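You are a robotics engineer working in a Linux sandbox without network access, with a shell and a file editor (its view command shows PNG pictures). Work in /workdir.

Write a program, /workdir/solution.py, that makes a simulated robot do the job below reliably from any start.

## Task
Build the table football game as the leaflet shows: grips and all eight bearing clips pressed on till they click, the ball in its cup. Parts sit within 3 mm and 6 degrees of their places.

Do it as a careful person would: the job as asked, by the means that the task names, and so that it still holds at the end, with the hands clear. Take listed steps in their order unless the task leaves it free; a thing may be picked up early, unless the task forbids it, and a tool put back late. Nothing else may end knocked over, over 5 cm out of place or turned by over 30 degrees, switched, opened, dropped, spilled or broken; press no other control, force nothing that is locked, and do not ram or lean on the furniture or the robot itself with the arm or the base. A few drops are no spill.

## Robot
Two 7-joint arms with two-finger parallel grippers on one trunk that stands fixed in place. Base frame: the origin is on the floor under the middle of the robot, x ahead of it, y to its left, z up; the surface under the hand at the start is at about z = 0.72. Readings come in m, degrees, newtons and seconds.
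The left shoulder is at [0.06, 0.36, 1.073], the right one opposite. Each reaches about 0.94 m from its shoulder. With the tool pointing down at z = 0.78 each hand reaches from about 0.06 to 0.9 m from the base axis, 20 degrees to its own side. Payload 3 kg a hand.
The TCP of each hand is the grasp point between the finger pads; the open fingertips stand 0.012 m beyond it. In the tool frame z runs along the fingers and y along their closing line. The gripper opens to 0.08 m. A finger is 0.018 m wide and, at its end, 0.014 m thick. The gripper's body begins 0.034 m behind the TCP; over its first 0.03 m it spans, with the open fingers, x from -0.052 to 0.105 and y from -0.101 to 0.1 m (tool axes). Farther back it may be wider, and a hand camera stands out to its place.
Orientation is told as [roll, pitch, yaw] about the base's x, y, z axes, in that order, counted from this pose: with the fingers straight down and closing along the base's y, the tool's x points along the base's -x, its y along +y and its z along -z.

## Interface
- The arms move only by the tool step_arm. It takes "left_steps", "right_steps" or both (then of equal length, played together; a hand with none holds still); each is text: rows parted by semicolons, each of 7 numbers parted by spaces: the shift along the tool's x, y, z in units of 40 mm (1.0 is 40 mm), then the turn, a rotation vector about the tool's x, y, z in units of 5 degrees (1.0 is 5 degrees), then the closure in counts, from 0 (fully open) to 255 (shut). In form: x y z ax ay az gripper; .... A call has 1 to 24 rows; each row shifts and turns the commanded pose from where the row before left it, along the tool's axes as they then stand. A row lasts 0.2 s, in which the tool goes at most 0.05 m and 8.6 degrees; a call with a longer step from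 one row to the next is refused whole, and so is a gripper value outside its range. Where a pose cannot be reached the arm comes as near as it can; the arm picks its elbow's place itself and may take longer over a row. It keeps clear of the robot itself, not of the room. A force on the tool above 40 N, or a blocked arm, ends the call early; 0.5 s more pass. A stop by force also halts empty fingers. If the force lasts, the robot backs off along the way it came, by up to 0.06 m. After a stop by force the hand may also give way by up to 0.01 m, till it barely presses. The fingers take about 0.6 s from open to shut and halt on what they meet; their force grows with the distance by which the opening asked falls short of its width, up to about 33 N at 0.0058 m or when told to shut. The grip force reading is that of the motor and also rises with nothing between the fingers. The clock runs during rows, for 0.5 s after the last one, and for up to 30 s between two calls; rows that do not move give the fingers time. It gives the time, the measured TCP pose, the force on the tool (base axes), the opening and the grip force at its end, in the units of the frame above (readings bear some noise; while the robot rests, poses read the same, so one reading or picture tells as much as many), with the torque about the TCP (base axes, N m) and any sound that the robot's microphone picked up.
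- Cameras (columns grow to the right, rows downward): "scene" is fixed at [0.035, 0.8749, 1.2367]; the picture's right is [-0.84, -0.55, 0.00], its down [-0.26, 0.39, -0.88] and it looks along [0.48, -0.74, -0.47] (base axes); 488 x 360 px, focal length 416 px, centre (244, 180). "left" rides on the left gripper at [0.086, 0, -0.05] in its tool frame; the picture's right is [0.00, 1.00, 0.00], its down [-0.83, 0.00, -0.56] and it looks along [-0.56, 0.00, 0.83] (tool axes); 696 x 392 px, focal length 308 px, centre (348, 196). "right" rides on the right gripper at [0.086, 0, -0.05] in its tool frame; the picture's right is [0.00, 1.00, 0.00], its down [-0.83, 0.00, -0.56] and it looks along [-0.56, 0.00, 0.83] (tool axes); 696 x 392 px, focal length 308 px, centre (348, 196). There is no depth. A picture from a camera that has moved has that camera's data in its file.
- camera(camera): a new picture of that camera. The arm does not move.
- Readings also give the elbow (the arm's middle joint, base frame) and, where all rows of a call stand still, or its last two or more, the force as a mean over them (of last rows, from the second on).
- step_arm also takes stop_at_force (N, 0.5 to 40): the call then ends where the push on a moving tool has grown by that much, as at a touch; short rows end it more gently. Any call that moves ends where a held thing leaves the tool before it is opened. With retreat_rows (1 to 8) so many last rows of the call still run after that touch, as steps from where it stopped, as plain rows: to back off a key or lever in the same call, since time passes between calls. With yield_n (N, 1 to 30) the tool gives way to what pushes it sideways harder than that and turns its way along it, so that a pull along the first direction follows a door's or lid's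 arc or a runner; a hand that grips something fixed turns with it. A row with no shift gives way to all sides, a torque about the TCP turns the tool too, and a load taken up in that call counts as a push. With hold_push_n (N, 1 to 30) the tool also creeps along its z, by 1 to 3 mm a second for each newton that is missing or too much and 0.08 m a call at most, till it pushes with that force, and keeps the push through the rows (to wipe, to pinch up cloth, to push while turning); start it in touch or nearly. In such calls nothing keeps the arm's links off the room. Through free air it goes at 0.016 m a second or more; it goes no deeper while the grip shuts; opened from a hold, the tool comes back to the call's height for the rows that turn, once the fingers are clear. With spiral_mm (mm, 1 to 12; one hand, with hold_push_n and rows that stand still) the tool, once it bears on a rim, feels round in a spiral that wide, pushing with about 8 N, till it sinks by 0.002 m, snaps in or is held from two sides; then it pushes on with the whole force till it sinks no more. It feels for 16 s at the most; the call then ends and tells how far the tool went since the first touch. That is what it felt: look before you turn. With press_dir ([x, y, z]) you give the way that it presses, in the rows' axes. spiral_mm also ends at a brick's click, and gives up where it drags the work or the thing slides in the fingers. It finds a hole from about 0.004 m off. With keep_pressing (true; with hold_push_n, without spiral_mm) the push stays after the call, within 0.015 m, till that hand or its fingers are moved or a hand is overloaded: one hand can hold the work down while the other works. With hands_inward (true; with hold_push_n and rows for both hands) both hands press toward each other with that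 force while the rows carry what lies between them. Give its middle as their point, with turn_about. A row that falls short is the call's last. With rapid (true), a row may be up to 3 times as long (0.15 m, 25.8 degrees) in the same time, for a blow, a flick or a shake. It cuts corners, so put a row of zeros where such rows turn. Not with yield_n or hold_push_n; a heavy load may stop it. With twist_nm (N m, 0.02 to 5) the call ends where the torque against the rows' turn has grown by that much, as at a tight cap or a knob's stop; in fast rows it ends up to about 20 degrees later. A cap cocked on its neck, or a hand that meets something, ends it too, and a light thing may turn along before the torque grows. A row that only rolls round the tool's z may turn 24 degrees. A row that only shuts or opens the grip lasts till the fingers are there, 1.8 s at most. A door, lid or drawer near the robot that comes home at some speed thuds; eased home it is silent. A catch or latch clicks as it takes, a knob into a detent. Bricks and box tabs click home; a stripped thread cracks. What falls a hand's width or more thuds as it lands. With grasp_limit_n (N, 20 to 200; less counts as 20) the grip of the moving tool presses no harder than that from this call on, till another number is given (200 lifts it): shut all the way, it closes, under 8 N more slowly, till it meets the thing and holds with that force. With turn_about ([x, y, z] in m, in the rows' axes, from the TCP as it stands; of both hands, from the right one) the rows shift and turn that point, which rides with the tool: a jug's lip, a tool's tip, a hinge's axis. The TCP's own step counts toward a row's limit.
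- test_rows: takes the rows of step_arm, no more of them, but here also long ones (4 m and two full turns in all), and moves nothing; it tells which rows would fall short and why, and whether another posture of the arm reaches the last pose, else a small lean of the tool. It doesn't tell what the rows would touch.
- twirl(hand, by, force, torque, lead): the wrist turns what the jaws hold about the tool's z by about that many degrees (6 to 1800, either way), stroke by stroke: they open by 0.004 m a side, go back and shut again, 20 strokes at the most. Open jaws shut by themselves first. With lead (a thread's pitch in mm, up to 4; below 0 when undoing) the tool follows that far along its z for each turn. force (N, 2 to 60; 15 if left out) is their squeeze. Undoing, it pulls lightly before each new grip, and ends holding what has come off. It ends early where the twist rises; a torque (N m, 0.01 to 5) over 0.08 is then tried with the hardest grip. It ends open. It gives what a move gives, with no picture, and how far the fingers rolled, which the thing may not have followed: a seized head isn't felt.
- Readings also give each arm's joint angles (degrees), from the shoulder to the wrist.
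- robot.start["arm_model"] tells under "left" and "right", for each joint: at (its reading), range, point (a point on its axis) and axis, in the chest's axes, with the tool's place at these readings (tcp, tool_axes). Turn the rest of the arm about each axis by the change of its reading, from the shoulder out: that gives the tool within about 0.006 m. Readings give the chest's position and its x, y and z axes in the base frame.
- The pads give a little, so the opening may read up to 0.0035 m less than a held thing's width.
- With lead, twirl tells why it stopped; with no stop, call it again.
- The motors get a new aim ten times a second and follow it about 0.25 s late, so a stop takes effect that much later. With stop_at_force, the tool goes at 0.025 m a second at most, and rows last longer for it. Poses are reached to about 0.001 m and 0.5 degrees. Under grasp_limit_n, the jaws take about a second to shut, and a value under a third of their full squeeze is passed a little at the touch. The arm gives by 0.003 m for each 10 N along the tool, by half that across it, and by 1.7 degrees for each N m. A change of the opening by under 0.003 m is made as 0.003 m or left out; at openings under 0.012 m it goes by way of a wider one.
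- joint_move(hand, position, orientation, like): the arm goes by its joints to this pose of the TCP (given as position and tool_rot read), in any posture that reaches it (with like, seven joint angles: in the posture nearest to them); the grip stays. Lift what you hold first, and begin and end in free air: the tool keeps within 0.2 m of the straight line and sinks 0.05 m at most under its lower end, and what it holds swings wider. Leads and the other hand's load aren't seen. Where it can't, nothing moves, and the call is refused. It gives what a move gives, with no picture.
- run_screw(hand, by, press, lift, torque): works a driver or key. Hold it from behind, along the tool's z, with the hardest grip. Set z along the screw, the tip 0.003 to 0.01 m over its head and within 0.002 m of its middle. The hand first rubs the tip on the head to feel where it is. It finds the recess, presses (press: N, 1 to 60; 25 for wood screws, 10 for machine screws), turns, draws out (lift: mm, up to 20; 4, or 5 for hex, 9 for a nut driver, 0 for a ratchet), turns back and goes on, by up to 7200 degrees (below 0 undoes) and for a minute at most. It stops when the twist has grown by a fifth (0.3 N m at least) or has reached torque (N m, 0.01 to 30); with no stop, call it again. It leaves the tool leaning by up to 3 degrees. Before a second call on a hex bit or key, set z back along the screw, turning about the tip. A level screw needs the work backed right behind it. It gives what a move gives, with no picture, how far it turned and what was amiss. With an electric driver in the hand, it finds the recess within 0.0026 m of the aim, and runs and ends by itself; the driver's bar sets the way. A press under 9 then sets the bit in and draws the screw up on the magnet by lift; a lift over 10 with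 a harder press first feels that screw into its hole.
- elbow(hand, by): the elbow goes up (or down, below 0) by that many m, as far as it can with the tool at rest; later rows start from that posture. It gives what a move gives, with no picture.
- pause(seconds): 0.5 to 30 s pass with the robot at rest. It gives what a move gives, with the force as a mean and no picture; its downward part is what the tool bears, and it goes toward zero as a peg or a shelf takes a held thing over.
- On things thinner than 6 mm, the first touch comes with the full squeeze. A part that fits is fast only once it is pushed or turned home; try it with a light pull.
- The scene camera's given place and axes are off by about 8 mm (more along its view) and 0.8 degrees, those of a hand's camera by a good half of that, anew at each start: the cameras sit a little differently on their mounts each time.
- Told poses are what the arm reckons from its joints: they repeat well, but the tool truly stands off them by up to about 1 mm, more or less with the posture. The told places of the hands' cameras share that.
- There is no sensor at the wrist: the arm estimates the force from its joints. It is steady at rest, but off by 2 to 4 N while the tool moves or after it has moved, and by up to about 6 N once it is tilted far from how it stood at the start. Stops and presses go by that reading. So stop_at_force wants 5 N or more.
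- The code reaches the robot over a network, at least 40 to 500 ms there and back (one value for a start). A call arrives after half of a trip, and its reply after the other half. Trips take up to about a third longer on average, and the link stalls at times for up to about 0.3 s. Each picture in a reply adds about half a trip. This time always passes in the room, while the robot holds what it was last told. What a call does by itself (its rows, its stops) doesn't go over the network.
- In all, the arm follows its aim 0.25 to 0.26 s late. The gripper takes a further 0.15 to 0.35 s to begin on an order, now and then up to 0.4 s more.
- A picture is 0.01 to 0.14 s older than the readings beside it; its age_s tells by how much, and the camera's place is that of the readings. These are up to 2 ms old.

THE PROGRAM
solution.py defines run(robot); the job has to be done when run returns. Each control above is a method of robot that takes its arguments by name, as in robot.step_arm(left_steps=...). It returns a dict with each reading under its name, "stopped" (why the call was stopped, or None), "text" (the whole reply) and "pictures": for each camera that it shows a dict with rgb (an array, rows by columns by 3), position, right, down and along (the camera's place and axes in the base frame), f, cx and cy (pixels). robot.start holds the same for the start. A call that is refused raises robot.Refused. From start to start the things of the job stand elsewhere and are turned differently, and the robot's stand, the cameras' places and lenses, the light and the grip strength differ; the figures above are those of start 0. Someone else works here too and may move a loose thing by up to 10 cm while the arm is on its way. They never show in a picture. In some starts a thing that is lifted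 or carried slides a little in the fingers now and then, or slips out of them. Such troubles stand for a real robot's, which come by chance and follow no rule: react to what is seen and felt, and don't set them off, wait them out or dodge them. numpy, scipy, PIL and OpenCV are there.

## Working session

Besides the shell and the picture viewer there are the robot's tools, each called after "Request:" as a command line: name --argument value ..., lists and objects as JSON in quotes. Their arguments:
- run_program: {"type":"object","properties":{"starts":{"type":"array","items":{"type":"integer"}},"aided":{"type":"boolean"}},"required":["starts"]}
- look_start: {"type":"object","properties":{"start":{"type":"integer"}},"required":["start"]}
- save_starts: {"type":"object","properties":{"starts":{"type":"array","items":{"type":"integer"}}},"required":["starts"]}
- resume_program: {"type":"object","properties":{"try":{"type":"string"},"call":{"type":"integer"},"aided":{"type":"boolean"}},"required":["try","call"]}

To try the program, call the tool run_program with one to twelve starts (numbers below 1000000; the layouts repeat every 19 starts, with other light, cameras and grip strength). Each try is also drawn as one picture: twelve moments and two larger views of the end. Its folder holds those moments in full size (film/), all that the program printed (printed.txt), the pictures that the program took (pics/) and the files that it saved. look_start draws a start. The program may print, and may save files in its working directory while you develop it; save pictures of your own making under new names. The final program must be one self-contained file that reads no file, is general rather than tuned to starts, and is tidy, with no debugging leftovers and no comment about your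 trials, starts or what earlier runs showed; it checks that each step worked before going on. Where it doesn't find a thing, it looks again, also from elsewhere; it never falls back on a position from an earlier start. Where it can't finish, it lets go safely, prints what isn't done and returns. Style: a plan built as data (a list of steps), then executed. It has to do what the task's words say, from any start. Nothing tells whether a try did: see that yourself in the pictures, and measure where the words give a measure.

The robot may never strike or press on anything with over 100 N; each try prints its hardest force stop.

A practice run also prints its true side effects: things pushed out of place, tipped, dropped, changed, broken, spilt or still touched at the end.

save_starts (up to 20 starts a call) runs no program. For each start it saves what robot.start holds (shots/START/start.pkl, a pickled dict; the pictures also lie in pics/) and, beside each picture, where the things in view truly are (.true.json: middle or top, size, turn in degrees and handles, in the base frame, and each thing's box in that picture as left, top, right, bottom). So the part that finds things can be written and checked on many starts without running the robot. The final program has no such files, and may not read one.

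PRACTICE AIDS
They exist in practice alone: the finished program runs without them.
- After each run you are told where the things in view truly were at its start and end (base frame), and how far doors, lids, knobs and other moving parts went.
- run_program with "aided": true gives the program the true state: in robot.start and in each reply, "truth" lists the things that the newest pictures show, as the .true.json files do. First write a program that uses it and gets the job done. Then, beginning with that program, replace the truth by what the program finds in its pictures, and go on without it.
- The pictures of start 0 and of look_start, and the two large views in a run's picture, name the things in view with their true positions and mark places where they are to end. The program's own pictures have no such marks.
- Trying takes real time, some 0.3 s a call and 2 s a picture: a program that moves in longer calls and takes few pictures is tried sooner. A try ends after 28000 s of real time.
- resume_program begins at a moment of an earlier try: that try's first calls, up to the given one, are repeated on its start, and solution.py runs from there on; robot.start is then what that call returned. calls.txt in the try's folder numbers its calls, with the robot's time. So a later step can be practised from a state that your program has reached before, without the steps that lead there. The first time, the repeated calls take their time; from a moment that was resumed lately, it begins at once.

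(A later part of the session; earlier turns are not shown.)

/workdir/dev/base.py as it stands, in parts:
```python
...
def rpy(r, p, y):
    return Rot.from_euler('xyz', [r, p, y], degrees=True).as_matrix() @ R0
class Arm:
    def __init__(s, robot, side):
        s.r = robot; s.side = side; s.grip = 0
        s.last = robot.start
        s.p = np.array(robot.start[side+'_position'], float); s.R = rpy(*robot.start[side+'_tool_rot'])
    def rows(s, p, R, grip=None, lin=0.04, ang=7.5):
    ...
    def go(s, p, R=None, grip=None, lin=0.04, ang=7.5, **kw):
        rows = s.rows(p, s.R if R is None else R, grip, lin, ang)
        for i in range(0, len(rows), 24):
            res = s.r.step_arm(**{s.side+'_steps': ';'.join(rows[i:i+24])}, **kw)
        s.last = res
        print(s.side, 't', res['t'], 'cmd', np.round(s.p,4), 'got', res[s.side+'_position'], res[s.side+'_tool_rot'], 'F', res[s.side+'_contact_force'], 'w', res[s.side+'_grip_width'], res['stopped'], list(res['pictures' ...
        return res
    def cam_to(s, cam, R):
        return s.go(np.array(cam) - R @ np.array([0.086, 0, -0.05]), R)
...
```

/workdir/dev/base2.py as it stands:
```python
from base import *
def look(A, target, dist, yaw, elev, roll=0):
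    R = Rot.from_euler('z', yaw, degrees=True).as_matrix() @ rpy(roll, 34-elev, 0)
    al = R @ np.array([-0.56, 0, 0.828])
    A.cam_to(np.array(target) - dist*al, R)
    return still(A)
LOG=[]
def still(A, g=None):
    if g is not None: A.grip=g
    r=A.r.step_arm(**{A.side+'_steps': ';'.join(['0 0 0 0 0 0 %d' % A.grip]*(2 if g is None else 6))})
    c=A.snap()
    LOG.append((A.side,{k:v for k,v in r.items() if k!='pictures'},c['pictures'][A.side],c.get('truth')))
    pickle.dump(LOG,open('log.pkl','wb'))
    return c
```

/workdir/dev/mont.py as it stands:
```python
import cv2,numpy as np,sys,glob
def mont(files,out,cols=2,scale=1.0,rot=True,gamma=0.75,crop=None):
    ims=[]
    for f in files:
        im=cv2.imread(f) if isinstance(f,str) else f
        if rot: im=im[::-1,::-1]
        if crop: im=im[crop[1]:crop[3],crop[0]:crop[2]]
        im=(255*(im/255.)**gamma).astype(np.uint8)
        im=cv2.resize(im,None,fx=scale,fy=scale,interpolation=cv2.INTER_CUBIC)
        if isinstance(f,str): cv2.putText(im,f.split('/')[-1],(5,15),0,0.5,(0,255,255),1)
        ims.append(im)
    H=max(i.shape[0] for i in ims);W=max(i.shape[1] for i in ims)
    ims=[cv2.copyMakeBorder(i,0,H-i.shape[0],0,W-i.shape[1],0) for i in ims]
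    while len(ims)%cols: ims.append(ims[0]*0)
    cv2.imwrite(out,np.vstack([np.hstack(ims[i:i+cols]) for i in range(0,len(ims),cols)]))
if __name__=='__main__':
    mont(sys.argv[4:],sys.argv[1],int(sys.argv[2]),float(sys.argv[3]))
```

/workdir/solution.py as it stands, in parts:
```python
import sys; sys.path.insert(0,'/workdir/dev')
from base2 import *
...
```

View /workdir/tmp/a.png

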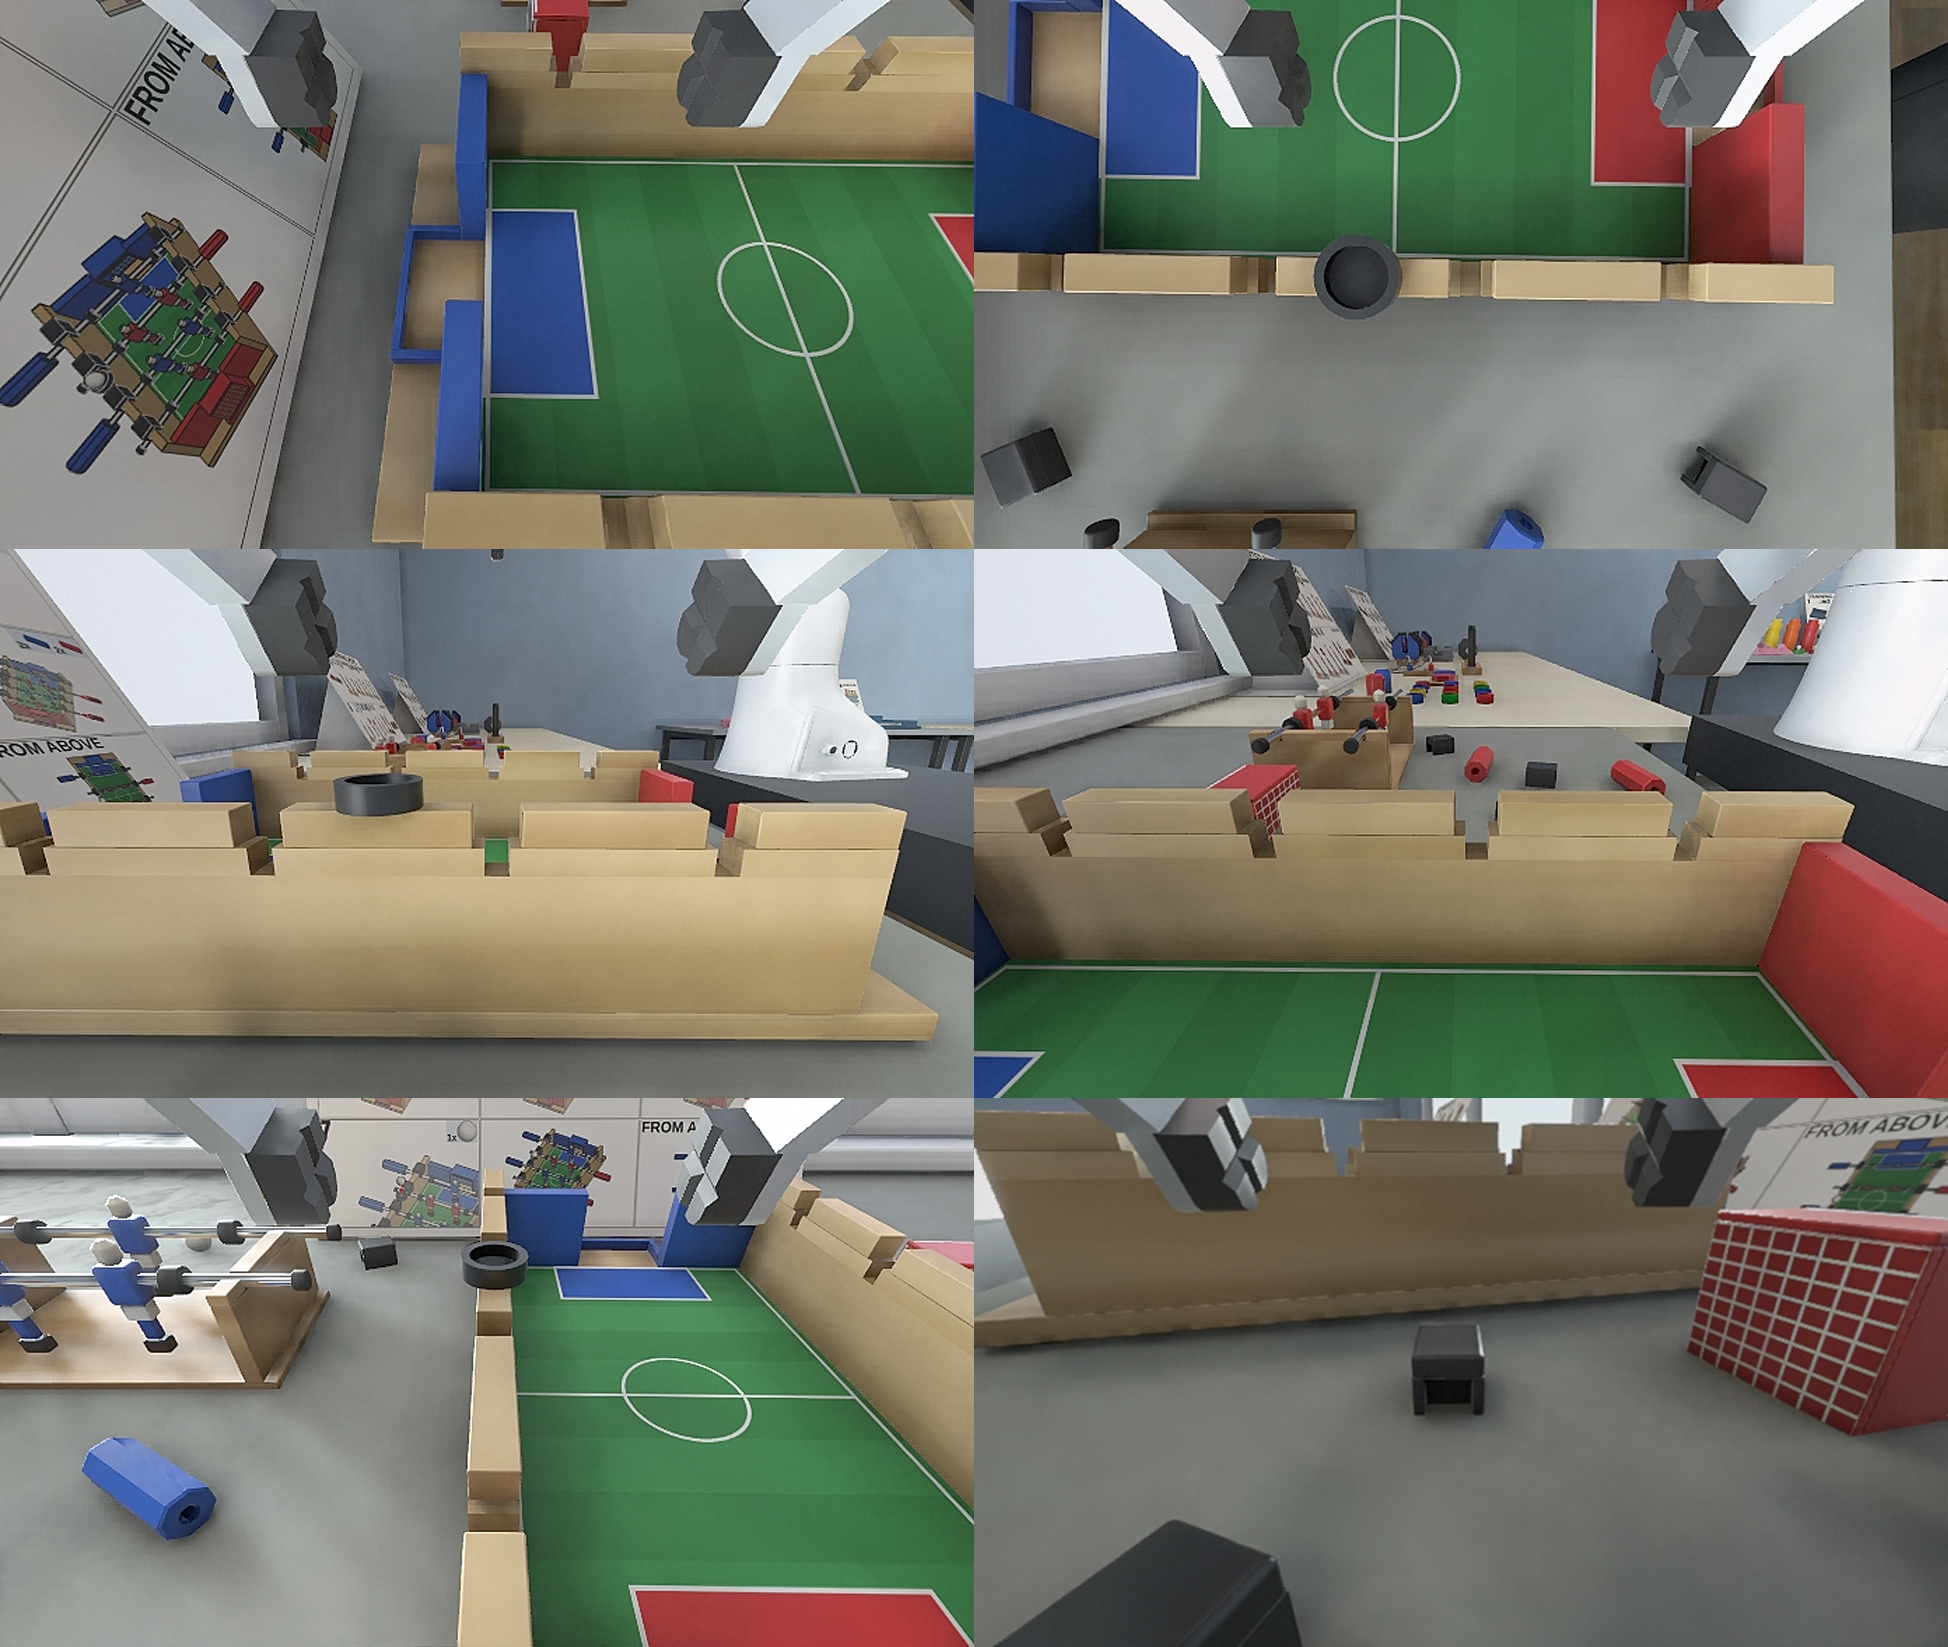

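```bash
cd /workdir; cat > dev/vis.py <<'EOF'
import numpy as np, cv2
from scipy.spatial.transform import Rotation as Rot

MM = 1e-3
def pose(p=(0, 0, 0), R=None):
    T = np.eye(4); T[:3, 3] = p
    if R is not None: T[:3, :3] = R
    return T
def turn(axis, deg):
    return Rot.from_euler(axis, deg, degrees=True).as_matrix()
def inv(T):
    return pose(-T[:3, :3].T @ T[:3, 3], T[:3, :3].T)
def at(T, p):
    return np.asarray(p, float) @ T[:3, :3].T + T[:3, 3]
def nudge(v):
    return pose(v[:3], Rot.from_rotvec(v[3:]).as_matrix())
def twist(T):
    return np.r_[T[:3, 3], Rot.from_matrix(T[:3, :3]).as_rotvec()]

PAINT = dict(table=(125, 130, 128), wood=(185, 150, 100), green=(35, 105, 45), red=(170, 35, 42), blue=(40, 72, 160),
             black=(40, 40, 43), white=(215, 215, 212), steel=(170, 172, 176), pad=(60, 61, 64))
NAMES = list(PAINT)
RGB = np.array([PAINT[n] for n in NAMES], float)

class Solid:
    """convex body between two like polygons"""
    def __init__(s, a, b, paint):
        a, b = np.array(a, float) * MM, np.array(b, float) * MM
        n = len(a); a2, b2 = np.roll(a, -1, 0), np.roll(b, -1, 0)
        s.points = np.vstack([a, b]); mid = s.points.mean(0)
        N = np.vstack([np.cross(a2 - a, b - a), np.cross(a[1] - a[0], a[2] - a[0]), np.cross(b[1] - b[0], b[2] - b[0])])
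        on = np.vstack([a, a[0], b[0]])
        N /= np.linalg.norm(N, axis=1, keepdims=True)
        N *= np.sign(((on - mid) * N).sum(1))[:, None]
        s.N, s.d = N, (N * on).sum(1)
        s.edges = np.vstack([np.stack(e, 1) for e in ((a, a2), (b, b2), (a, b))])
        i = np.arange(n)
        s.faces = np.vstack([np.c_[i, 0 * i + n], np.c_[i, 0 * i + n + 1], np.c_[i, (i - 1) % n]])
        s.paint = NAMES.index(paint)
        s.mid, s.radius = mid, np.linalg.norm(s.points - mid, axis=1).max()

def box(x0, x1, y0, y1, z0, z1, paint):
    ring = [(x0, y0), (x1, y0), (x1, y1), (x0, y1)]
    return Solid([(*p, z0) for p in ring], [(*p, z1) for p in ring], paint)

def drum(axis, lo, hi, r, paint, centre=(0, 0), n=20, r2=None):
    a = (np.arange(n) + 0.5) * 2 * np.pi / n
    def ring(h, rad):
        rad = rad / np.cos(np.pi / n) if n <= 8 else rad / np.cos(np.pi / n) ** 0.5
        return np.insert(np.c_[centre[0] + rad * np.cos(a), centre[1] + rad * np.sin(a)], axis, h, axis=1)
    return Solid(ring(lo, r), ring(hi, r if r2 is None else r2), paint)

class Shape:
    def __init__(s, solids, lines=()):
        s.solids = solids
        s.lines = np.array(lines, float).reshape(-1, 2, 3) * MM
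        s.edges = np.vstack([b.edges for b in solids] + [s.lines])
        s.normals = np.vstack([b.N[b.faces] for b in solids] + [np.tile([0, 0, 1.0], (len(s.lines), 2, 1))])
        s.is_line = np.arange(len(s.edges)) >= len(s.edges) - len(s.lines)
        s.points = np.vstack([b.points for b in solids])

def cast(scene, eye, rays):
    """first hit of each ray: its parameter, paint, normal"""
    best = np.full(len(rays), np.inf); paint = np.zeros(len(rays), int); normal = np.zeros((len(rays), 3))
    length = np.linalg.norm(rays, axis=1)
    for shape, T in scene:
        o, D = at(inv(T), eye), rays @ T[:3, :3]
        for b in shape.solids:
            v = b.mid - o
            idx = np.flatnonzero(v @ v - (D @ v / length) ** 2 < b.radius ** 2)
            if not len(idx): continue
            den = D[idx] @ b.N.T
            t = (b.d - b.N @ o) / np.where(np.abs(den) < 1e-12, 1e-12, den)
            enter = np.where(den < 0, t, -np.inf)
            face = enter.argmax(1); t0 = enter.max(1)
            hit = (t0 < np.where(den >= 0, t, np.inf).min(1)) & (t0 > 0) & (t0 < best[idx])
            i = idx[hit]
            best[i], paint[i], normal[i] = t0[hit], b.paint, b.N[face[hit]] @ T[:3, :3].T
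    return best, paint, normal

class View:
    def __init__(s, pic, fix=None):
        s.rgb = pic['rgb']; s.img = s.rgb.astype(np.float32)
        s.f, s.c = pic['f'], np.array([pic['cx'] - 0.5, pic['cy'] - 0.5])
        R = Rot.from_matrix(np.c_[pic['right'], pic['down'], pic['along']]).as_matrix()
        s.told = pose(pic['position'], R)
        s.T = s.told if fix is None else s.told @ fix
        s.around = []
    def project(s, P):
        q = at(inv(s.T), P)
        return s.c + s.f * q[..., :2] / np.maximum(q[..., 2:], 1e-3), q[..., 2]
    def rays(s, uv):
        uv = np.asarray(uv, float).reshape(-1, 2)
        return np.c_[(uv - s.c) / s.f, np.ones(len(uv))] @ s.T[:3, :3].T
    def on_level(s, uv, z):
        r = s.rays(uv)
        return s.T[:3, 3] + r * ((z - s.T[2, 3]) / r[:, 2])[:, None]
    def sample(s, uv):
        uv = uv.astype(np.float32)
        return cv2.remap(s.img, uv[..., 0], uv[..., 1], cv2.INTER_LINEAR, borderMode=cv2.BORDER_REPLICATE)

def outline(view, shape, T, others=(), spacing=4.0, creases=False):
    """points on the visible colour borders and painted lines of a shape"""
    eye = view.T[:3, 3]
    facing = np.einsum('ekj,ej->ek', shape.normals, at(inv(T), eye) - shape.edges[:, 0]) > 0
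    bend = (shape.normals[:, 0] * shape.normals[:, 1]).sum(1) < 0.9
    ends, depth = view.project(at(T, shape.edges))
    ok = facing.any(1) & (bend | ~facing.all(1) | shape.is_line) & (depth.max(1) > 0.03)
    px = np.linalg.norm(shape.edges[:, 1] - shape.edges[:, 0], axis=1) * view.f / np.maximum(depth.mean(1), 0.06)
    px = np.minimum(px, np.linalg.norm(ends[:, 1] - ends[:, 0], axis=1))
    count = np.where(ok & (px > 1.0), np.maximum(1, px // spacing), 0).astype(int)
    e = np.repeat(np.arange(len(count)), count)
    t = (np.arange(len(e)) - np.repeat(np.cumsum(count) - count, count) + 0.5) / count[e]
    along = shape.edges[e, 1] - shape.edges[e, 0]
    P = shape.edges[e, 0] + along * t[:, None]
    uv, z = view.project(at(T, P))
    tan = view.project(at(T, P + 1e-3 * along))[0] - uv
    tan /= np.linalg.norm(tan, axis=1, keepdims=True) + 1e-12
    h, w = view.img.shape[:2]
    keep = (z > 0.03) & (uv > 3).all(1) & (uv < [w - 4, h - 4]).all(1)
    e, t, P, uv, z, tan = (a[keep] for a in (e, t, P, uv, z, tan))
    nor = np.c_[-tan[:, 1], tan[:, 0]]
    scene = [(shape, T), *others, *view.around]
    d, paint, N = cast(scene, eye, view.rays(np.vstack([uv, uv - 1.3 * nor, uv + 1.3 * nor])))
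    d, paint, N = d.reshape(3, -1), paint.reshape(3, -1), N.reshape(3, -1, 3)
    line = shape.is_line[e]
    seen = d[0] > z - 0.0006
    hid = cast([*others, *view.around], eye, view.rays(np.vstack([uv - 3 * nor, uv + 3 * nor])))[0].reshape(2, -1)
    seen &= hid.min(0) > z - 0.003
    border = paint[1] != paint[2]
    use = seen & (border | line | (creases & ((N[1] * N[2]).sum(1) < 0.75)))
    return dict(e=e[use], t=t[use], P=P[use], uv=uv[use], nor=nor[use], line=line[use], paint=paint[1:, use].T)

def search(view, o, reach):
    """signed distance to the matching edge along each normal, and its strength"""
    s = np.arange(-np.ceil(reach) - 3, np.ceil(reach) + 3.01, 0.5)
    if not len(o['uv']): return np.zeros(0), np.zeros(0)
    grid = o['uv'][:, None] + s[None, :, None] * o['nor'][:, None]
    tan = np.c_[o['nor'][:, 1], -o['nor'][:, 0]][:, None]
    prof = sum(view.sample(grid + k * tan) for k in (-1, 0, 1)) / 3
    prof = cv2.GaussianBlur(prof, (5, 1), 1.0)
    step = prof[:, 6:-2] - prof[:, 2:-6]
    a, b = RGB[o['paint'][:, 0]], RGB[o['paint'][:, 1]]
    want = b - a
    grey = want.mean(1, keepdims=True)
    want = want - grey + np.where((np.ptp(want, axis=1) > 40)[:, None], 0.25, 1.0) * grey
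    size = np.linalg.norm(want, axis=1, keepdims=True)
    score = np.where(size > 1, np.einsum('nsc,nc->ns', step, want / (size + 1e-9)), np.linalg.norm(step, axis=2))
    white = prof.min(2)
    ridge = white[:, 4:-4] - np.maximum(white[:, 8:], white[:, :-8]) * 0.0 - (white[:, 8:] + white[:, :-8]) / 2
    score = np.where(o['line'][:, None], ridge, score)
    s = s[4:-4]
    mid = score[:, 1:-1]
    peak = (mid >= score[:, :-2]) & (mid > score[:, 2:]) & (np.abs(s[1:-1]) <= reach)
    k = np.where(peak, mid / (1 + (s[1:-1] / reach) ** 2), -1e9).argmax(1) + 1
    i = np.arange(len(k))
    l, m, r = score[i, k - 1], score[i, k], score[i, k + 1]
    off = s[k] + 0.25 * (l - r) / np.minimum(l - 2 * m + r, -1e-6)
    return off, np.where(peak[i, k - 1], m, 0)

def draw(view, things, scale=2, creases=True, gamma=0.75):
    im = (255 * (view.rgb[:, :, ::-1] / 255.) ** gamma).astype(np.uint8)
    im = cv2.resize(im, None, fx=scale, fy=scale, interpolation=cv2.INTER_CUBIC)
    for k, (shape, T) in enumerate(things):
        o = outline(view, shape, T, things[:k] + things[k + 1:], spacing=2.5, creases=creases)
        for uv, p, ln in zip(o['uv'], o['paint'], o['line']):
            cv2.circle(im, tuple(int(v) for v in ((uv + 0.5) * scale - 0.5) * 16), 12, (0, 255, 255) if p[0] != p[1] or ln else (255, 0, 255), -1, cv2.LINE_AA, 4)
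    return im
EOF
cat > dev/fitframe.py <<'EOF'
import sys,pickle; sys.path.insert(0,'/workdir/dev')
from vis import *; from mont import mont
from scipy.optimize import least_squares
D0=dict(bl=173,bw=97,pz=8,wi=85,wo=97,wl=148,top=78,s1=34,s2=102,sw=7,sn=3.5,z1=68,z0=60,ei=138,eo=148,ez=66,gap=30,rimw=34,rimi=30,rimx=169,rimz=16,
        lx=136,ly=83,cr=29,bx=92,by=48,cupr=13,cupz=86)
def frame(d):
    g=type('D',(),d); S=[box(-g.bl,g.bl,-g.bw,g.bw,0,g.pz,'wood'), box(-g.ei,g.ei,-g.wi,g.wi,g.pz-1,g.pz+0.02,'green')]
    L=[]
    for sy in (-1,1):
        S.append(box(-g.wl,g.wl,sy*g.wi,sy*g.wo,g.pz,g.z0,'wood'))
        for half,za,zb in ((g.sn,g.z0,g.z1),(g.sw,g.z1,g.top)):
            xs=[-g.wl]+[c+k*half for c in (-g.s2,-g.s1,g.s1,g.s2) for k in (-1,1)]+[g.wl]
            S+=[box(xs[i],xs[i+1],sy*g.wi,sy*g.wo,za,zb,'wood') for i in range(0,10,2)]
        L.append([(-g.lx,sy*g.ly,g.pz+.03),(g.lx,sy*g.ly,g.pz+.03)])
    for sx,c in ((-1,'red'),(1,'blue')):
        for sy in (-1,1):
            S.append(box(sx*g.ei,sx*g.eo,sy*g.gap,sy*g.wi,g.pz,g.ez,c))
            S.append(box(sx*g.eo,sx*g.bl,sy*g.rimi,sy*g.rimw,g.pz,g.rimz,c))
            L.append([(sx*g.bx,sy*g.by,g.pz+.03),(sx*g.lx,sy*g.by,g.pz+.03)])
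            L.append([(sx*g.lx,sy*(g.by+3),g.pz+.03),(sx*g.lx,sy*g.ly,g.pz+.03)])
        S.append(box(sx*g.rimx,sx*g.bl,-g.rimi,g.rimi,g.pz,g.rimz,c))
        L.append([(sx*g.bx,-g.by,g.pz+.03),(sx*g.bx,g.by,g.pz+.03)])
    L.append([(0,-g.ly,g.pz+.03),(0,g.ly,g.pz+.03)])
    a=np.linspace(0,2*np.pi,41); c=np.c_[g.cr*np.cos(a),g.cr*np.sin(a),0*a+g.pz+.03]
    L+=list(zip(c[:-1],c[1:]))
    S.append(drum(2,g.top,g.cupz,g.cupr,'black',(0,(g.wi+g.wo)/2)))
    return Shape(S,L)
FING=Shape([box(-12,12,36,58,-40,14,'pad'),box(-12,12,-58,-36,-40,14,'pad')])
MOUNT=pose([0.0855,0,-0.0505],Rot.from_matrix(np.c_[[0,1,0],[-0.828,0,-0.5606],[-0.5606,0,0.828]]).as_matrix())
if __name__=='__main__':
    LOG=pickle.load(open('/workdir/runs/005_start0/log.pkl','rb'))
    pics=[l[2] for l in LOG[:14]]
    keys=list(D0); n=len(pics)
    # x: dims, frame xy yaw, cam 6, f, per view 6
    x0=np.r_[[D0[k] for k in keys],498,41.5,-1,np.zeros(6),0,0,np.zeros(6*n)]
    nd=len(keys)
    def unpack(x):
        d=dict(zip(keys,x[:nd])); T=pose([x[nd]*MM,x[nd+1]*MM,0.72],turn('z',x[nd+2])); fix=nudge(x[nd+3:nd+9]*MM)
        return d,T,fix
    views=[View(p) for p in pics]
    def setv(x):
        d,T,fix=unpack(x)
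        for i,v in enumerate(views):
            v.T=v.told@fix@nudge(x[nd+11+6*i:nd+17+6*i]*MM); v.f=308.4+x[nd+9]
            v.around=[(FING,v.told@inv(MOUNT))]
        return frame(d),T
    x=x0.copy()
    sig=np.r_[np.full(nd,5.),20,20,5,np.full(3,4.),np.full(3,8.),2,1e-3,np.tile([.3,.3,.3,.7,.7,.7],n)]
    sig[keys.index('bl')]=0.2; sig[keys.index('cupz')]=0.3
    for it,reach in enumerate([12,10,8,6,5,4,3,2.5,2]):
        sh,T=setv(x); obs=[]
        for v in views:
            o=outline(v,sh,T,creases=it>3); off,st=search(v,o,reach); ok=st>8
            obs.append((o['e'][ok],o['t'][ok],o['nor'][ok],((o['uv']*o['nor']).sum(1)+off)[ok],np.where((o['paint'][:,0]==o['paint'][:,1])&~o['line'],0.4,1)[ok]))
        def res(x):
            sh,T=setv(x); r=[]
            for v,(e,t,nor,m,w) in zip(views,obs):
                P=sh.edges[e,0]+(sh.edges[e,1]-sh.edges[e,0])*t[:,None]
                r.append(w*((v.project(at(T,P))[0]*nor).sum(1)-m))
            return np.concatenate(r)
        r=res(x); J=np.stack([(res(x+0.01*np.eye(len(x))[k])-r)/0.01 for k in range(len(x))],1)
        dx=np.zeros(len(x)); sg=sig.copy()
        if it<2: sg[:nd]=0.05
        for k in range(6):
            w=1/(1+((r+J@dx)/(reach/5))**2)/4
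            dx=np.linalg.solve(J.T@(J*w[:,None])+np.diag(1/sg**2),-J.T@(w*r)-(x-x0)/sg**2)
        x+=dx; print(it,len(r),np.median(np.abs(r+J@dx)))
    print({k:round(float(v),2) for k,v in zip(keys,x)}); print(x[nd:nd+11].round(2)); print(x[nd+11:].reshape(-1,6).round(2))
    sh,T=setv(x)
    pickle.dump((x,[v.T for v in views]),open('/workdir/tmp/ff.pkl','wb'))
    mont([draw(views[i],[(sh,T)],gamma=1) for i in (0,9,11,7)],'/workdir/tmp/a.png',2,0.7)
EOF
time python3 dev/fitframe.py
```

```text
0 12066 1.2467534154854587
1 12923 1.0961880790060543
2 12858 0.7494262809844988
3 12877 0.5577070763729188
4 16970 0.27942887655502374
5 16815 0.1921695631177062
6 16726 0.15390765608176488
7 16968 0.13879211654414897
8 16700 0.13203739126502628
{'bl': 172.81, 'bw': 93.42, 'pz': 15.61, 'wi': 85.11, 'wo': 97.06, 'wl': 147.02, 'top': 77.56, 's1': 33.96, 's2': 100.01, 'sw': 7.17, 'sn': 3.65, 'z1': 66.72, 'z0': 58.45, 'ei': 135.4, 'eo': 147.07, 'ez': 65.32, 'gap': 29.73, 'rimw': 33.58, 'rimi': 29.33, 'rimx': 168.93, 'rimz': 20.81, 'lx': 132.99, 'ly': 80.94, 'cr': 28.23, 'bx': 89.99, 'by': 46.93, 'cupr': 12.43, 'cupz': 85.93}
[ 4.9874e+02  4.1220e+01 -1.0200e+00  5.0100e+00 -1.4500e+00  1.2900e+00
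 -2.2500e+00 -2.2800e+00  1.7000e+00 -5.0000e-02  0.0000e+00]
[[-0.14  0.06  0.   -0.17 -0.24 -0.1 ]
 [ 0.11 -0.11  0.08  0.06  0.16 -0.06]
 [-0.25 -0.01 -0.01  0.02 -0.46 -0.04]
 [-0.    0.1   0.1  -0.08  0.12 -0.09]
 [ 0.11 -0.19  0.05  0.62  0.12  0.08]
 [ 0.09  0.03 -0.17 -0.18  0.15  0.03]
 [-0.11 -0.06  0.01  0.04 -0.21 -0.25]
 [ 0.16 -0.19 -0.03  0.06  0.2  -0.2 ]
 [-0.03  0.11 -0.   -0.3   0.   -0.16]
 [ 0.04  0.05  0.06  0.03  0.35  0.14]
 [ 0.07 -0.09  0.03  0.24  0.2  -0.13]
 [-0.05 -0.   -0.05  0.08 -0.04  0.6 ]
 [-0.22  0.09 -0.04 -0.05 -0.24  0.36]
 [ 0.27  0.18 -0.03 -0.4  -0.13 -0.17]]
real	0m12.001s
user	0m13.316s
sys	0m0.332s
```

View /workdir/tmp/a.png

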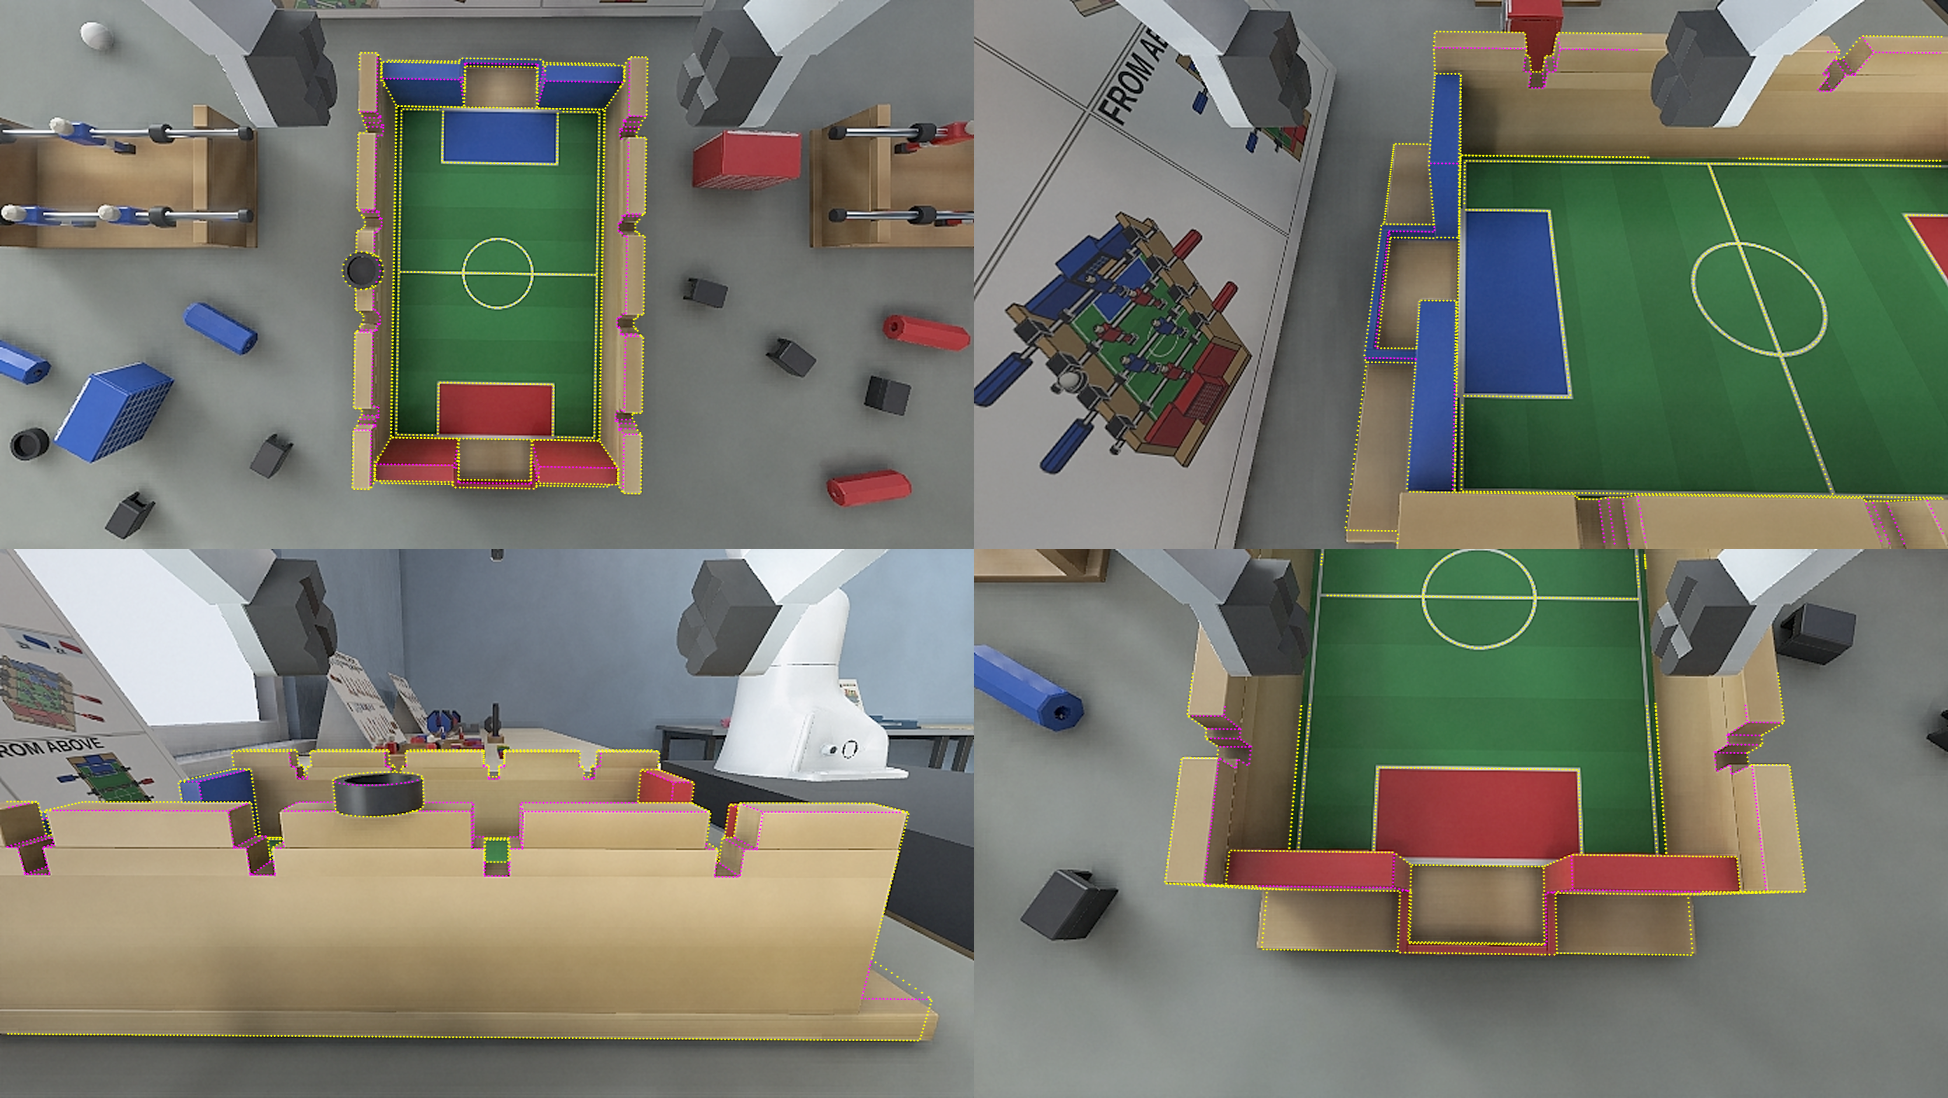

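```bash
cd /workdir; python3 - <<'EOF'
s=open('dev/fitframe.py').read()
s=s.replace("D0=dict(bl=173,bw=97,pz=8,","D0=dict(bz=10,fz=12,bl=173,bw=97,pz=15.6,").replace("ei=138,eo=148","ei=135,eo=147").replace("lx=136,ly=83,cr=29,bx=92,by=48","lx=133,ly=81,cr=28,bx=90,by=47").replace("s2=102","s2=100").replace("wl=148","wl=147").replace("rimz=16","rimz=18")
s=s.replace("g.bw,0,g.pz,'wood'), box(-g.ei,g.ei,-g.wi,g.wi,g.pz-1,","g.bw,0,g.bz,'wood'), box(-g.ei,g.ei,-g.wi,g.wi,g.bz,").replace("sy*g.wo,g.pz,g.z0","sy*g.wo,g.bz,g.z0").replace("g.pz,g.ez","g.bz,g.ez").replace("g.pz,g.rimz","g.bz,g.rimz")
open('dev/fitframe.py','w').write(s)
s=open('dev/base.py').read()
s=s.replace("""        s.last = res
""","""        s.last = res
        if res['stopped']:
            s.p = np.array(res[s.side+'_position'], float); s.R = rpy(*res[s.side+'_tool_rot'])
""")
open('dev/base.py','w').write(s)
s=open('dev/base2.py').read()
s=s.replace("""    A.cam_to(np""","""    p=np.array(target) - dist*al - R @ np.array([0.086, 0, -0.05])
    if A.p[2]<0.9: A.go([A.p[0],A.p[1],0.92])
    if p[2]<0.9: A.go([p[0],p[1],0.92],R)
    A.cam_to(np""")
open('dev/base2.py','w').write(s)
EOF
python3 dev/fitframe.py | tail -17 | head -3
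cat > solution.py <<'EOF'
import sys; sys.path.insert(0,'/workdir/dev')
from base2 import *
def run(robot):
    L = Arm(robot, 'left'); Rr = Arm(robot, 'right')
    Rr.go([0.45, -0.4, 1.05])
    look(L, [0.377,0.519,0.729], 0.125, -46, 70) #0 clip end-on
    look(L, [0.377,0.519,0.729], 0.125, 44, 70) #1 clip side
    look(L, [0.377,0.519,0.729], 0.135, 0, 35) #2
    look(L, [0.377,0.519,0.729], 0.135, -90, 20) #3
    look(L, [0.427,0.448,0.73], 0.14, 0, 15) #4 grip
    look(L, [0.427,0.448,0.73], 0.135, -115, 55) #5
    look(L, [0.453,0.271,0.73], 0.15, 60, 45) #6
    look(L, [0.391,0.344,0.744], 0.15, -119, 65) #7 goal front
    look(L, [0.391,0.344,0.744], 0.15, 20, 55) #8
    look(L, [0.391,0.344,0.744], 0.16, -30, 10) #9
    look(L, [0.57,0.358,0.78], 0.19, 0, 0) #10 rods
    look(L, [0.54,0.358,0.77], 0.17, 0, 72) #11
    look(L, [0.57,0.42,0.78], 0.17, -90, 55) #12
    look(L, [0.57,0.33,0.77], 0.17, -170, 50) #13
    look(L, [0.695,0.374,0.73], 0.15, -60, 20) #14 ball
    L.go([0.5,0.3,0.95],rpy(0,0,0))
    Rr.go([0.45,-0.25,1.05],rpy(0,0,90))
    L.go([0.5,0.1,1.0],rpy(0,0,0))
    look(Rr,[0.5,0.1,1.04],0.36,90,90) #15
    L.go([0.5,0.1,1.0],rpy(0,0,-90)); still(Rr) #16
    L.go([0.5,0.1,1.0],rpy(0,-80,-90)); still(Rr) #17
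    L.go([0.5,0.03,1.03],rpy(0,0,-90),grip=190); still(Rr) #18
EOF
```

```text
{'bz': 12.69, 'fz': 12.0, 'bl': 172.92, 'bw': 93.3, 'pz': 15.7, 'wi': 85.06, 'wo': 97.03, 'wl': 146.94, 'top': 77.58, 's1': 33.95, 's2': 99.96, 'sw': 7.17, 'sn': 3.64, 'z1': 66.74, 'z0': 58.49, 'ei': 135.32, 'eo': 146.99, 'ez': 65.36, 'gap': 29.79, 'rimw': 33.49, 'rimi': 29.83, 'rimx': 169.58, 'rimz': 20.44, 'lx': 132.9, 'ly': 80.88, 'cr': 28.21, 'bx': 89.93, 'by': 46.9, 'cupr': 12.43, 'cupz': 85.91}
[ 4.9874e+02  4.1220e+01 -1.0300e+00  4.9900e+00 -1.4500e+00  1.3000e+00
 -2.3800e+00 -2.2600e+00  1.6700e+00  5.0000e-02  0.0000e+00]
```

Request:
run_program --starts '[0]' --aided true

```text
start 0: the program ran to its end; ended at 132 s after 90 calls; force stops 0; side effects: none; picture: runs/006_start0/film.png
truly, at the start (base frame, m): table football frame middle [0.498, 0.045, 0.763], turned -91.0 degrees; keeper rod middle [0.54, -0.338, 0.763], turned 90.0 degrees; striker rod middle [0.6, -0.338, 0.763], turned -90.0 degrees; red goal middle [0.587, -0.155, 0.744], turned 88.0 degrees; striker rod middle [0.54, 0.358, 0.763], turned 90.0 degrees; keeper rod middle [0.6, 0.358, 0.763], turned -90.0 degrees; blue goal middle [0.391, 0.344, 0.744], turned 151.0 degrees; game ball middle [0.695, 0.374, 0.73], turned 124.0 degrees; rod grip middle [0.448, -0.315, 0.73], turned 137.0 degrees; rod grip middle [0.32, -0.267, 0.73], turned 157.0 degrees; bearing clip middle [0.428, -0.203, 0.729], turned -38.0 degrees; bearing clip middle [0.482, -0.132, 0.729], turned 164.0 degrees; bearing clip middle [0.396, -0.283, 0.729], turned -104.0 degrees; bearing clip middle [0.488, -0.389, 0.729], turned -61.0 degrees; rod grip middle [0.453, 0.271, 0.73], turned -61.0 degrees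; rod grip middle [0.427, 0.448, 0.73], turned -55.0 degrees
truly, at the end (base frame, m): table football frame middle [0.415, 0.083, 0.763], turned -91.0 degrees; keeper rod middle [0.54, -0.338, 0.763], turned 90.0 degrees; striker rod middle [0.6, -0.338, 0.763], turned -90.0 degrees; red goal middle [0.587, -0.155, 0.744], turned 88.0 degrees; striker rod middle [0.54, 0.358, 0.763], turned 90.0 degrees; keeper rod middle [0.6, 0.358, 0.763], turned -90.0 degrees; blue goal middle [0.391, 0.344, 0.744], turned 151.0 degrees; game ball middle [0.695, 0.374, 0.73], turned 124.0 degrees; rod grip middle [0.448, -0.315, 0.73], turned 137.0 degrees; rod grip middle [0.32, -0.267, 0.73], turned 157.0 degrees; bearing clip middle [0.428, -0.203, 0.729], turned -38.0 degrees; bearing clip middle [0.396, -0.283, 0.729], turned -104.0 degrees; bearing clip middle [0.488, -0.389, 0.729], turned -61.0 degrees; rod grip middle [0.453, 0.271, 0.73], turned -61.0 degrees; rod grip middle [0.427, 0.448, 0.73], turned -55.0 degrees; bearing clip middle [0.673, 0.22, 0.729], turned 23.0 degrees
, 0.4, 0.5] w 0.0799 None []
left t 82.6 cmd [0.6131 0.358  0.8804] got [0.5766, 0.1944, 0.894] [-2.5, 30.7, -44.6] F [-1.6, 1.5, 0.6] w 0.0799 None []
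left t 84.5 cmd [0.6131 0.358  0.92  ] got [0.5758, 0.1969, 0.9331] [-2.5, 30.4, -44.6] F [-0.8, 0.0, 0.5] w 0.0799 None []
left t 87.0 cmd [0.4769 0.358  0.92  ] got [0.4763, 0.2891, 0.9254] [-2.6, -41.5, -41.8] F [-0.2, 1.0, -1.2] w 0.0799 None []
left t 88.2 cmd [0.4769 0.358  0.8359] got [0.4776, 0.2854, 0.8415] [-2.7, -41.4, -41.6] F [0.0, -0.5, -1.3] w 0.0799 None []
left t 90.5 cmd [0.4769 0.358  0.92  ] got [0.4761, 0.2903, 0.9247] [-2.8, -41.2, -41.6] F [-1.0, 0.2, -2.3] w 0.0799 None []
left t 93.7 cmd [0.57   0.4611 0.92  ] got [0.6149, 0.3016, 0.9268] [3.4, -22.9, -134.5] F [-1.0, 0.5, 0.5] w 0.0799 None []
left t 94.7 cmd [0.57   0.4611 0.8614] got [0.616, 0.298, 0.8684] [3.5, -22.9, -134.3] F [0.2, 0.9, 0.0] w 0.0799 None []
left t 96.8 cmd [0.57   0.4611 0.92  ] got [0.6148, 0.3024, 0.9269] [3.5, -22.8, -134.3] F [-0.8, 0.3, -1.0] w 0.0799 None []
left t 99.6 cmd [0.6033 0.3359 0.92  ] got [0.5532, 0.1884, 0.933] [2.6, -13.3, 146.0] F [-2.3, 0.2, -0.6] w 0.0799 None []
left t 100.5 cmd [0.6033 0.3359 0.8547] got [0.5545, 0.1837, 0.8681] [2.6, -13.4, 146.2] F [-2.3, -0.4, -0.5] w 0.0799 None []
left t 102.9 cmd [0.6033 0.3359 0.92  ] got [0.5534, 0.1879, 0.9331] [2.6, -13.2, 146.2] F [-1.1, -0.5, -0.9] w 0.0799 None []
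left t 106.7 cmd [0.7049 0.3568 0.92  ] got [0.6413, 0.1334, 0.9384] [1.9, 10.9, -102.5] F [-2.8, -1.5, 0.3] w 0.0799 None []
left t 107.8 cmd [0.7049 0.3568 0.8015] got [0.6439, 0.1263, 0.8201] [1.9, 10.9, -102.7] F [-1.4, 0.8, 0.2] w 0.0799 None []
left t 111.4 cmd [0.5  0.3  0.95] got [0.4531, 0.2341, 0.9585] [-1.9, -3.4, -43.4] F [-0.2, -0.8, -0.2] w 0.0799 None []
right t 115.2 cmd [ 0.45 -0.25  1.05] got [0.4495, -0.2509, 1.0501] [0.1, 0.0, 89.9] F [-0.2, 0.3, -1.1] w 0.0799 None []
left t 117.0 cmd [0.5 0.1 1. ] got [0.3145, 0.0923, 1.0143] [-1.8, -3.3, -43.0] F [-0.2, -0.4, 0.3] w 0.0799 None []
right t 119.1 cmd [ 0.5    -0.1703  1.0829] got [0.4996, -0.171, 1.0832] [0.3, -55.9, 89.8] F [1.3, -3.1, -3.0] w 0.0799 None []
left t 123.2 cmd [0.5 0.1 1. ] got [0.3146, 0.0919, 1.0149] [3.5, -1.8, -133.4] F [-2.3, -0.1, -0.6] w 0.0799 None []
left t 127.1 cmd [0.5 0.1 1. ] got [0.3148, 0.0918, 1.0148] [23.1, -81.2, -156.1] F [1.4, 1.7, -1.0] w 0.0799 None []
left t 131.0 cmd [0.5  0.03 1.03] got [0.2668, 0.0433, 1.0465] [3.2, -1.7, -133.3] F [0.4, 0.2, -0.5] w 0.0205 None []
```

```bash
cd /workdir; python3 -c "
import pickle,sys; sys.path.insert(0,'dev')
from mont import *
L=pickle.load(open('runs/006_start0/log.pkl','rb'))
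mont([L[i][2]['rgb'][:,:,::-1].copy() for i in (0,1,6,7,11,12)],'tmp/a.png',3,1.8,crop=(170,60,530,330),gamma=0.6)
mont([l[2]['rgb'][:,:,::-1].copy() for l in L[15:19]],'tmp/b.png',2,1.2)
"
```

```text
(no output)
```

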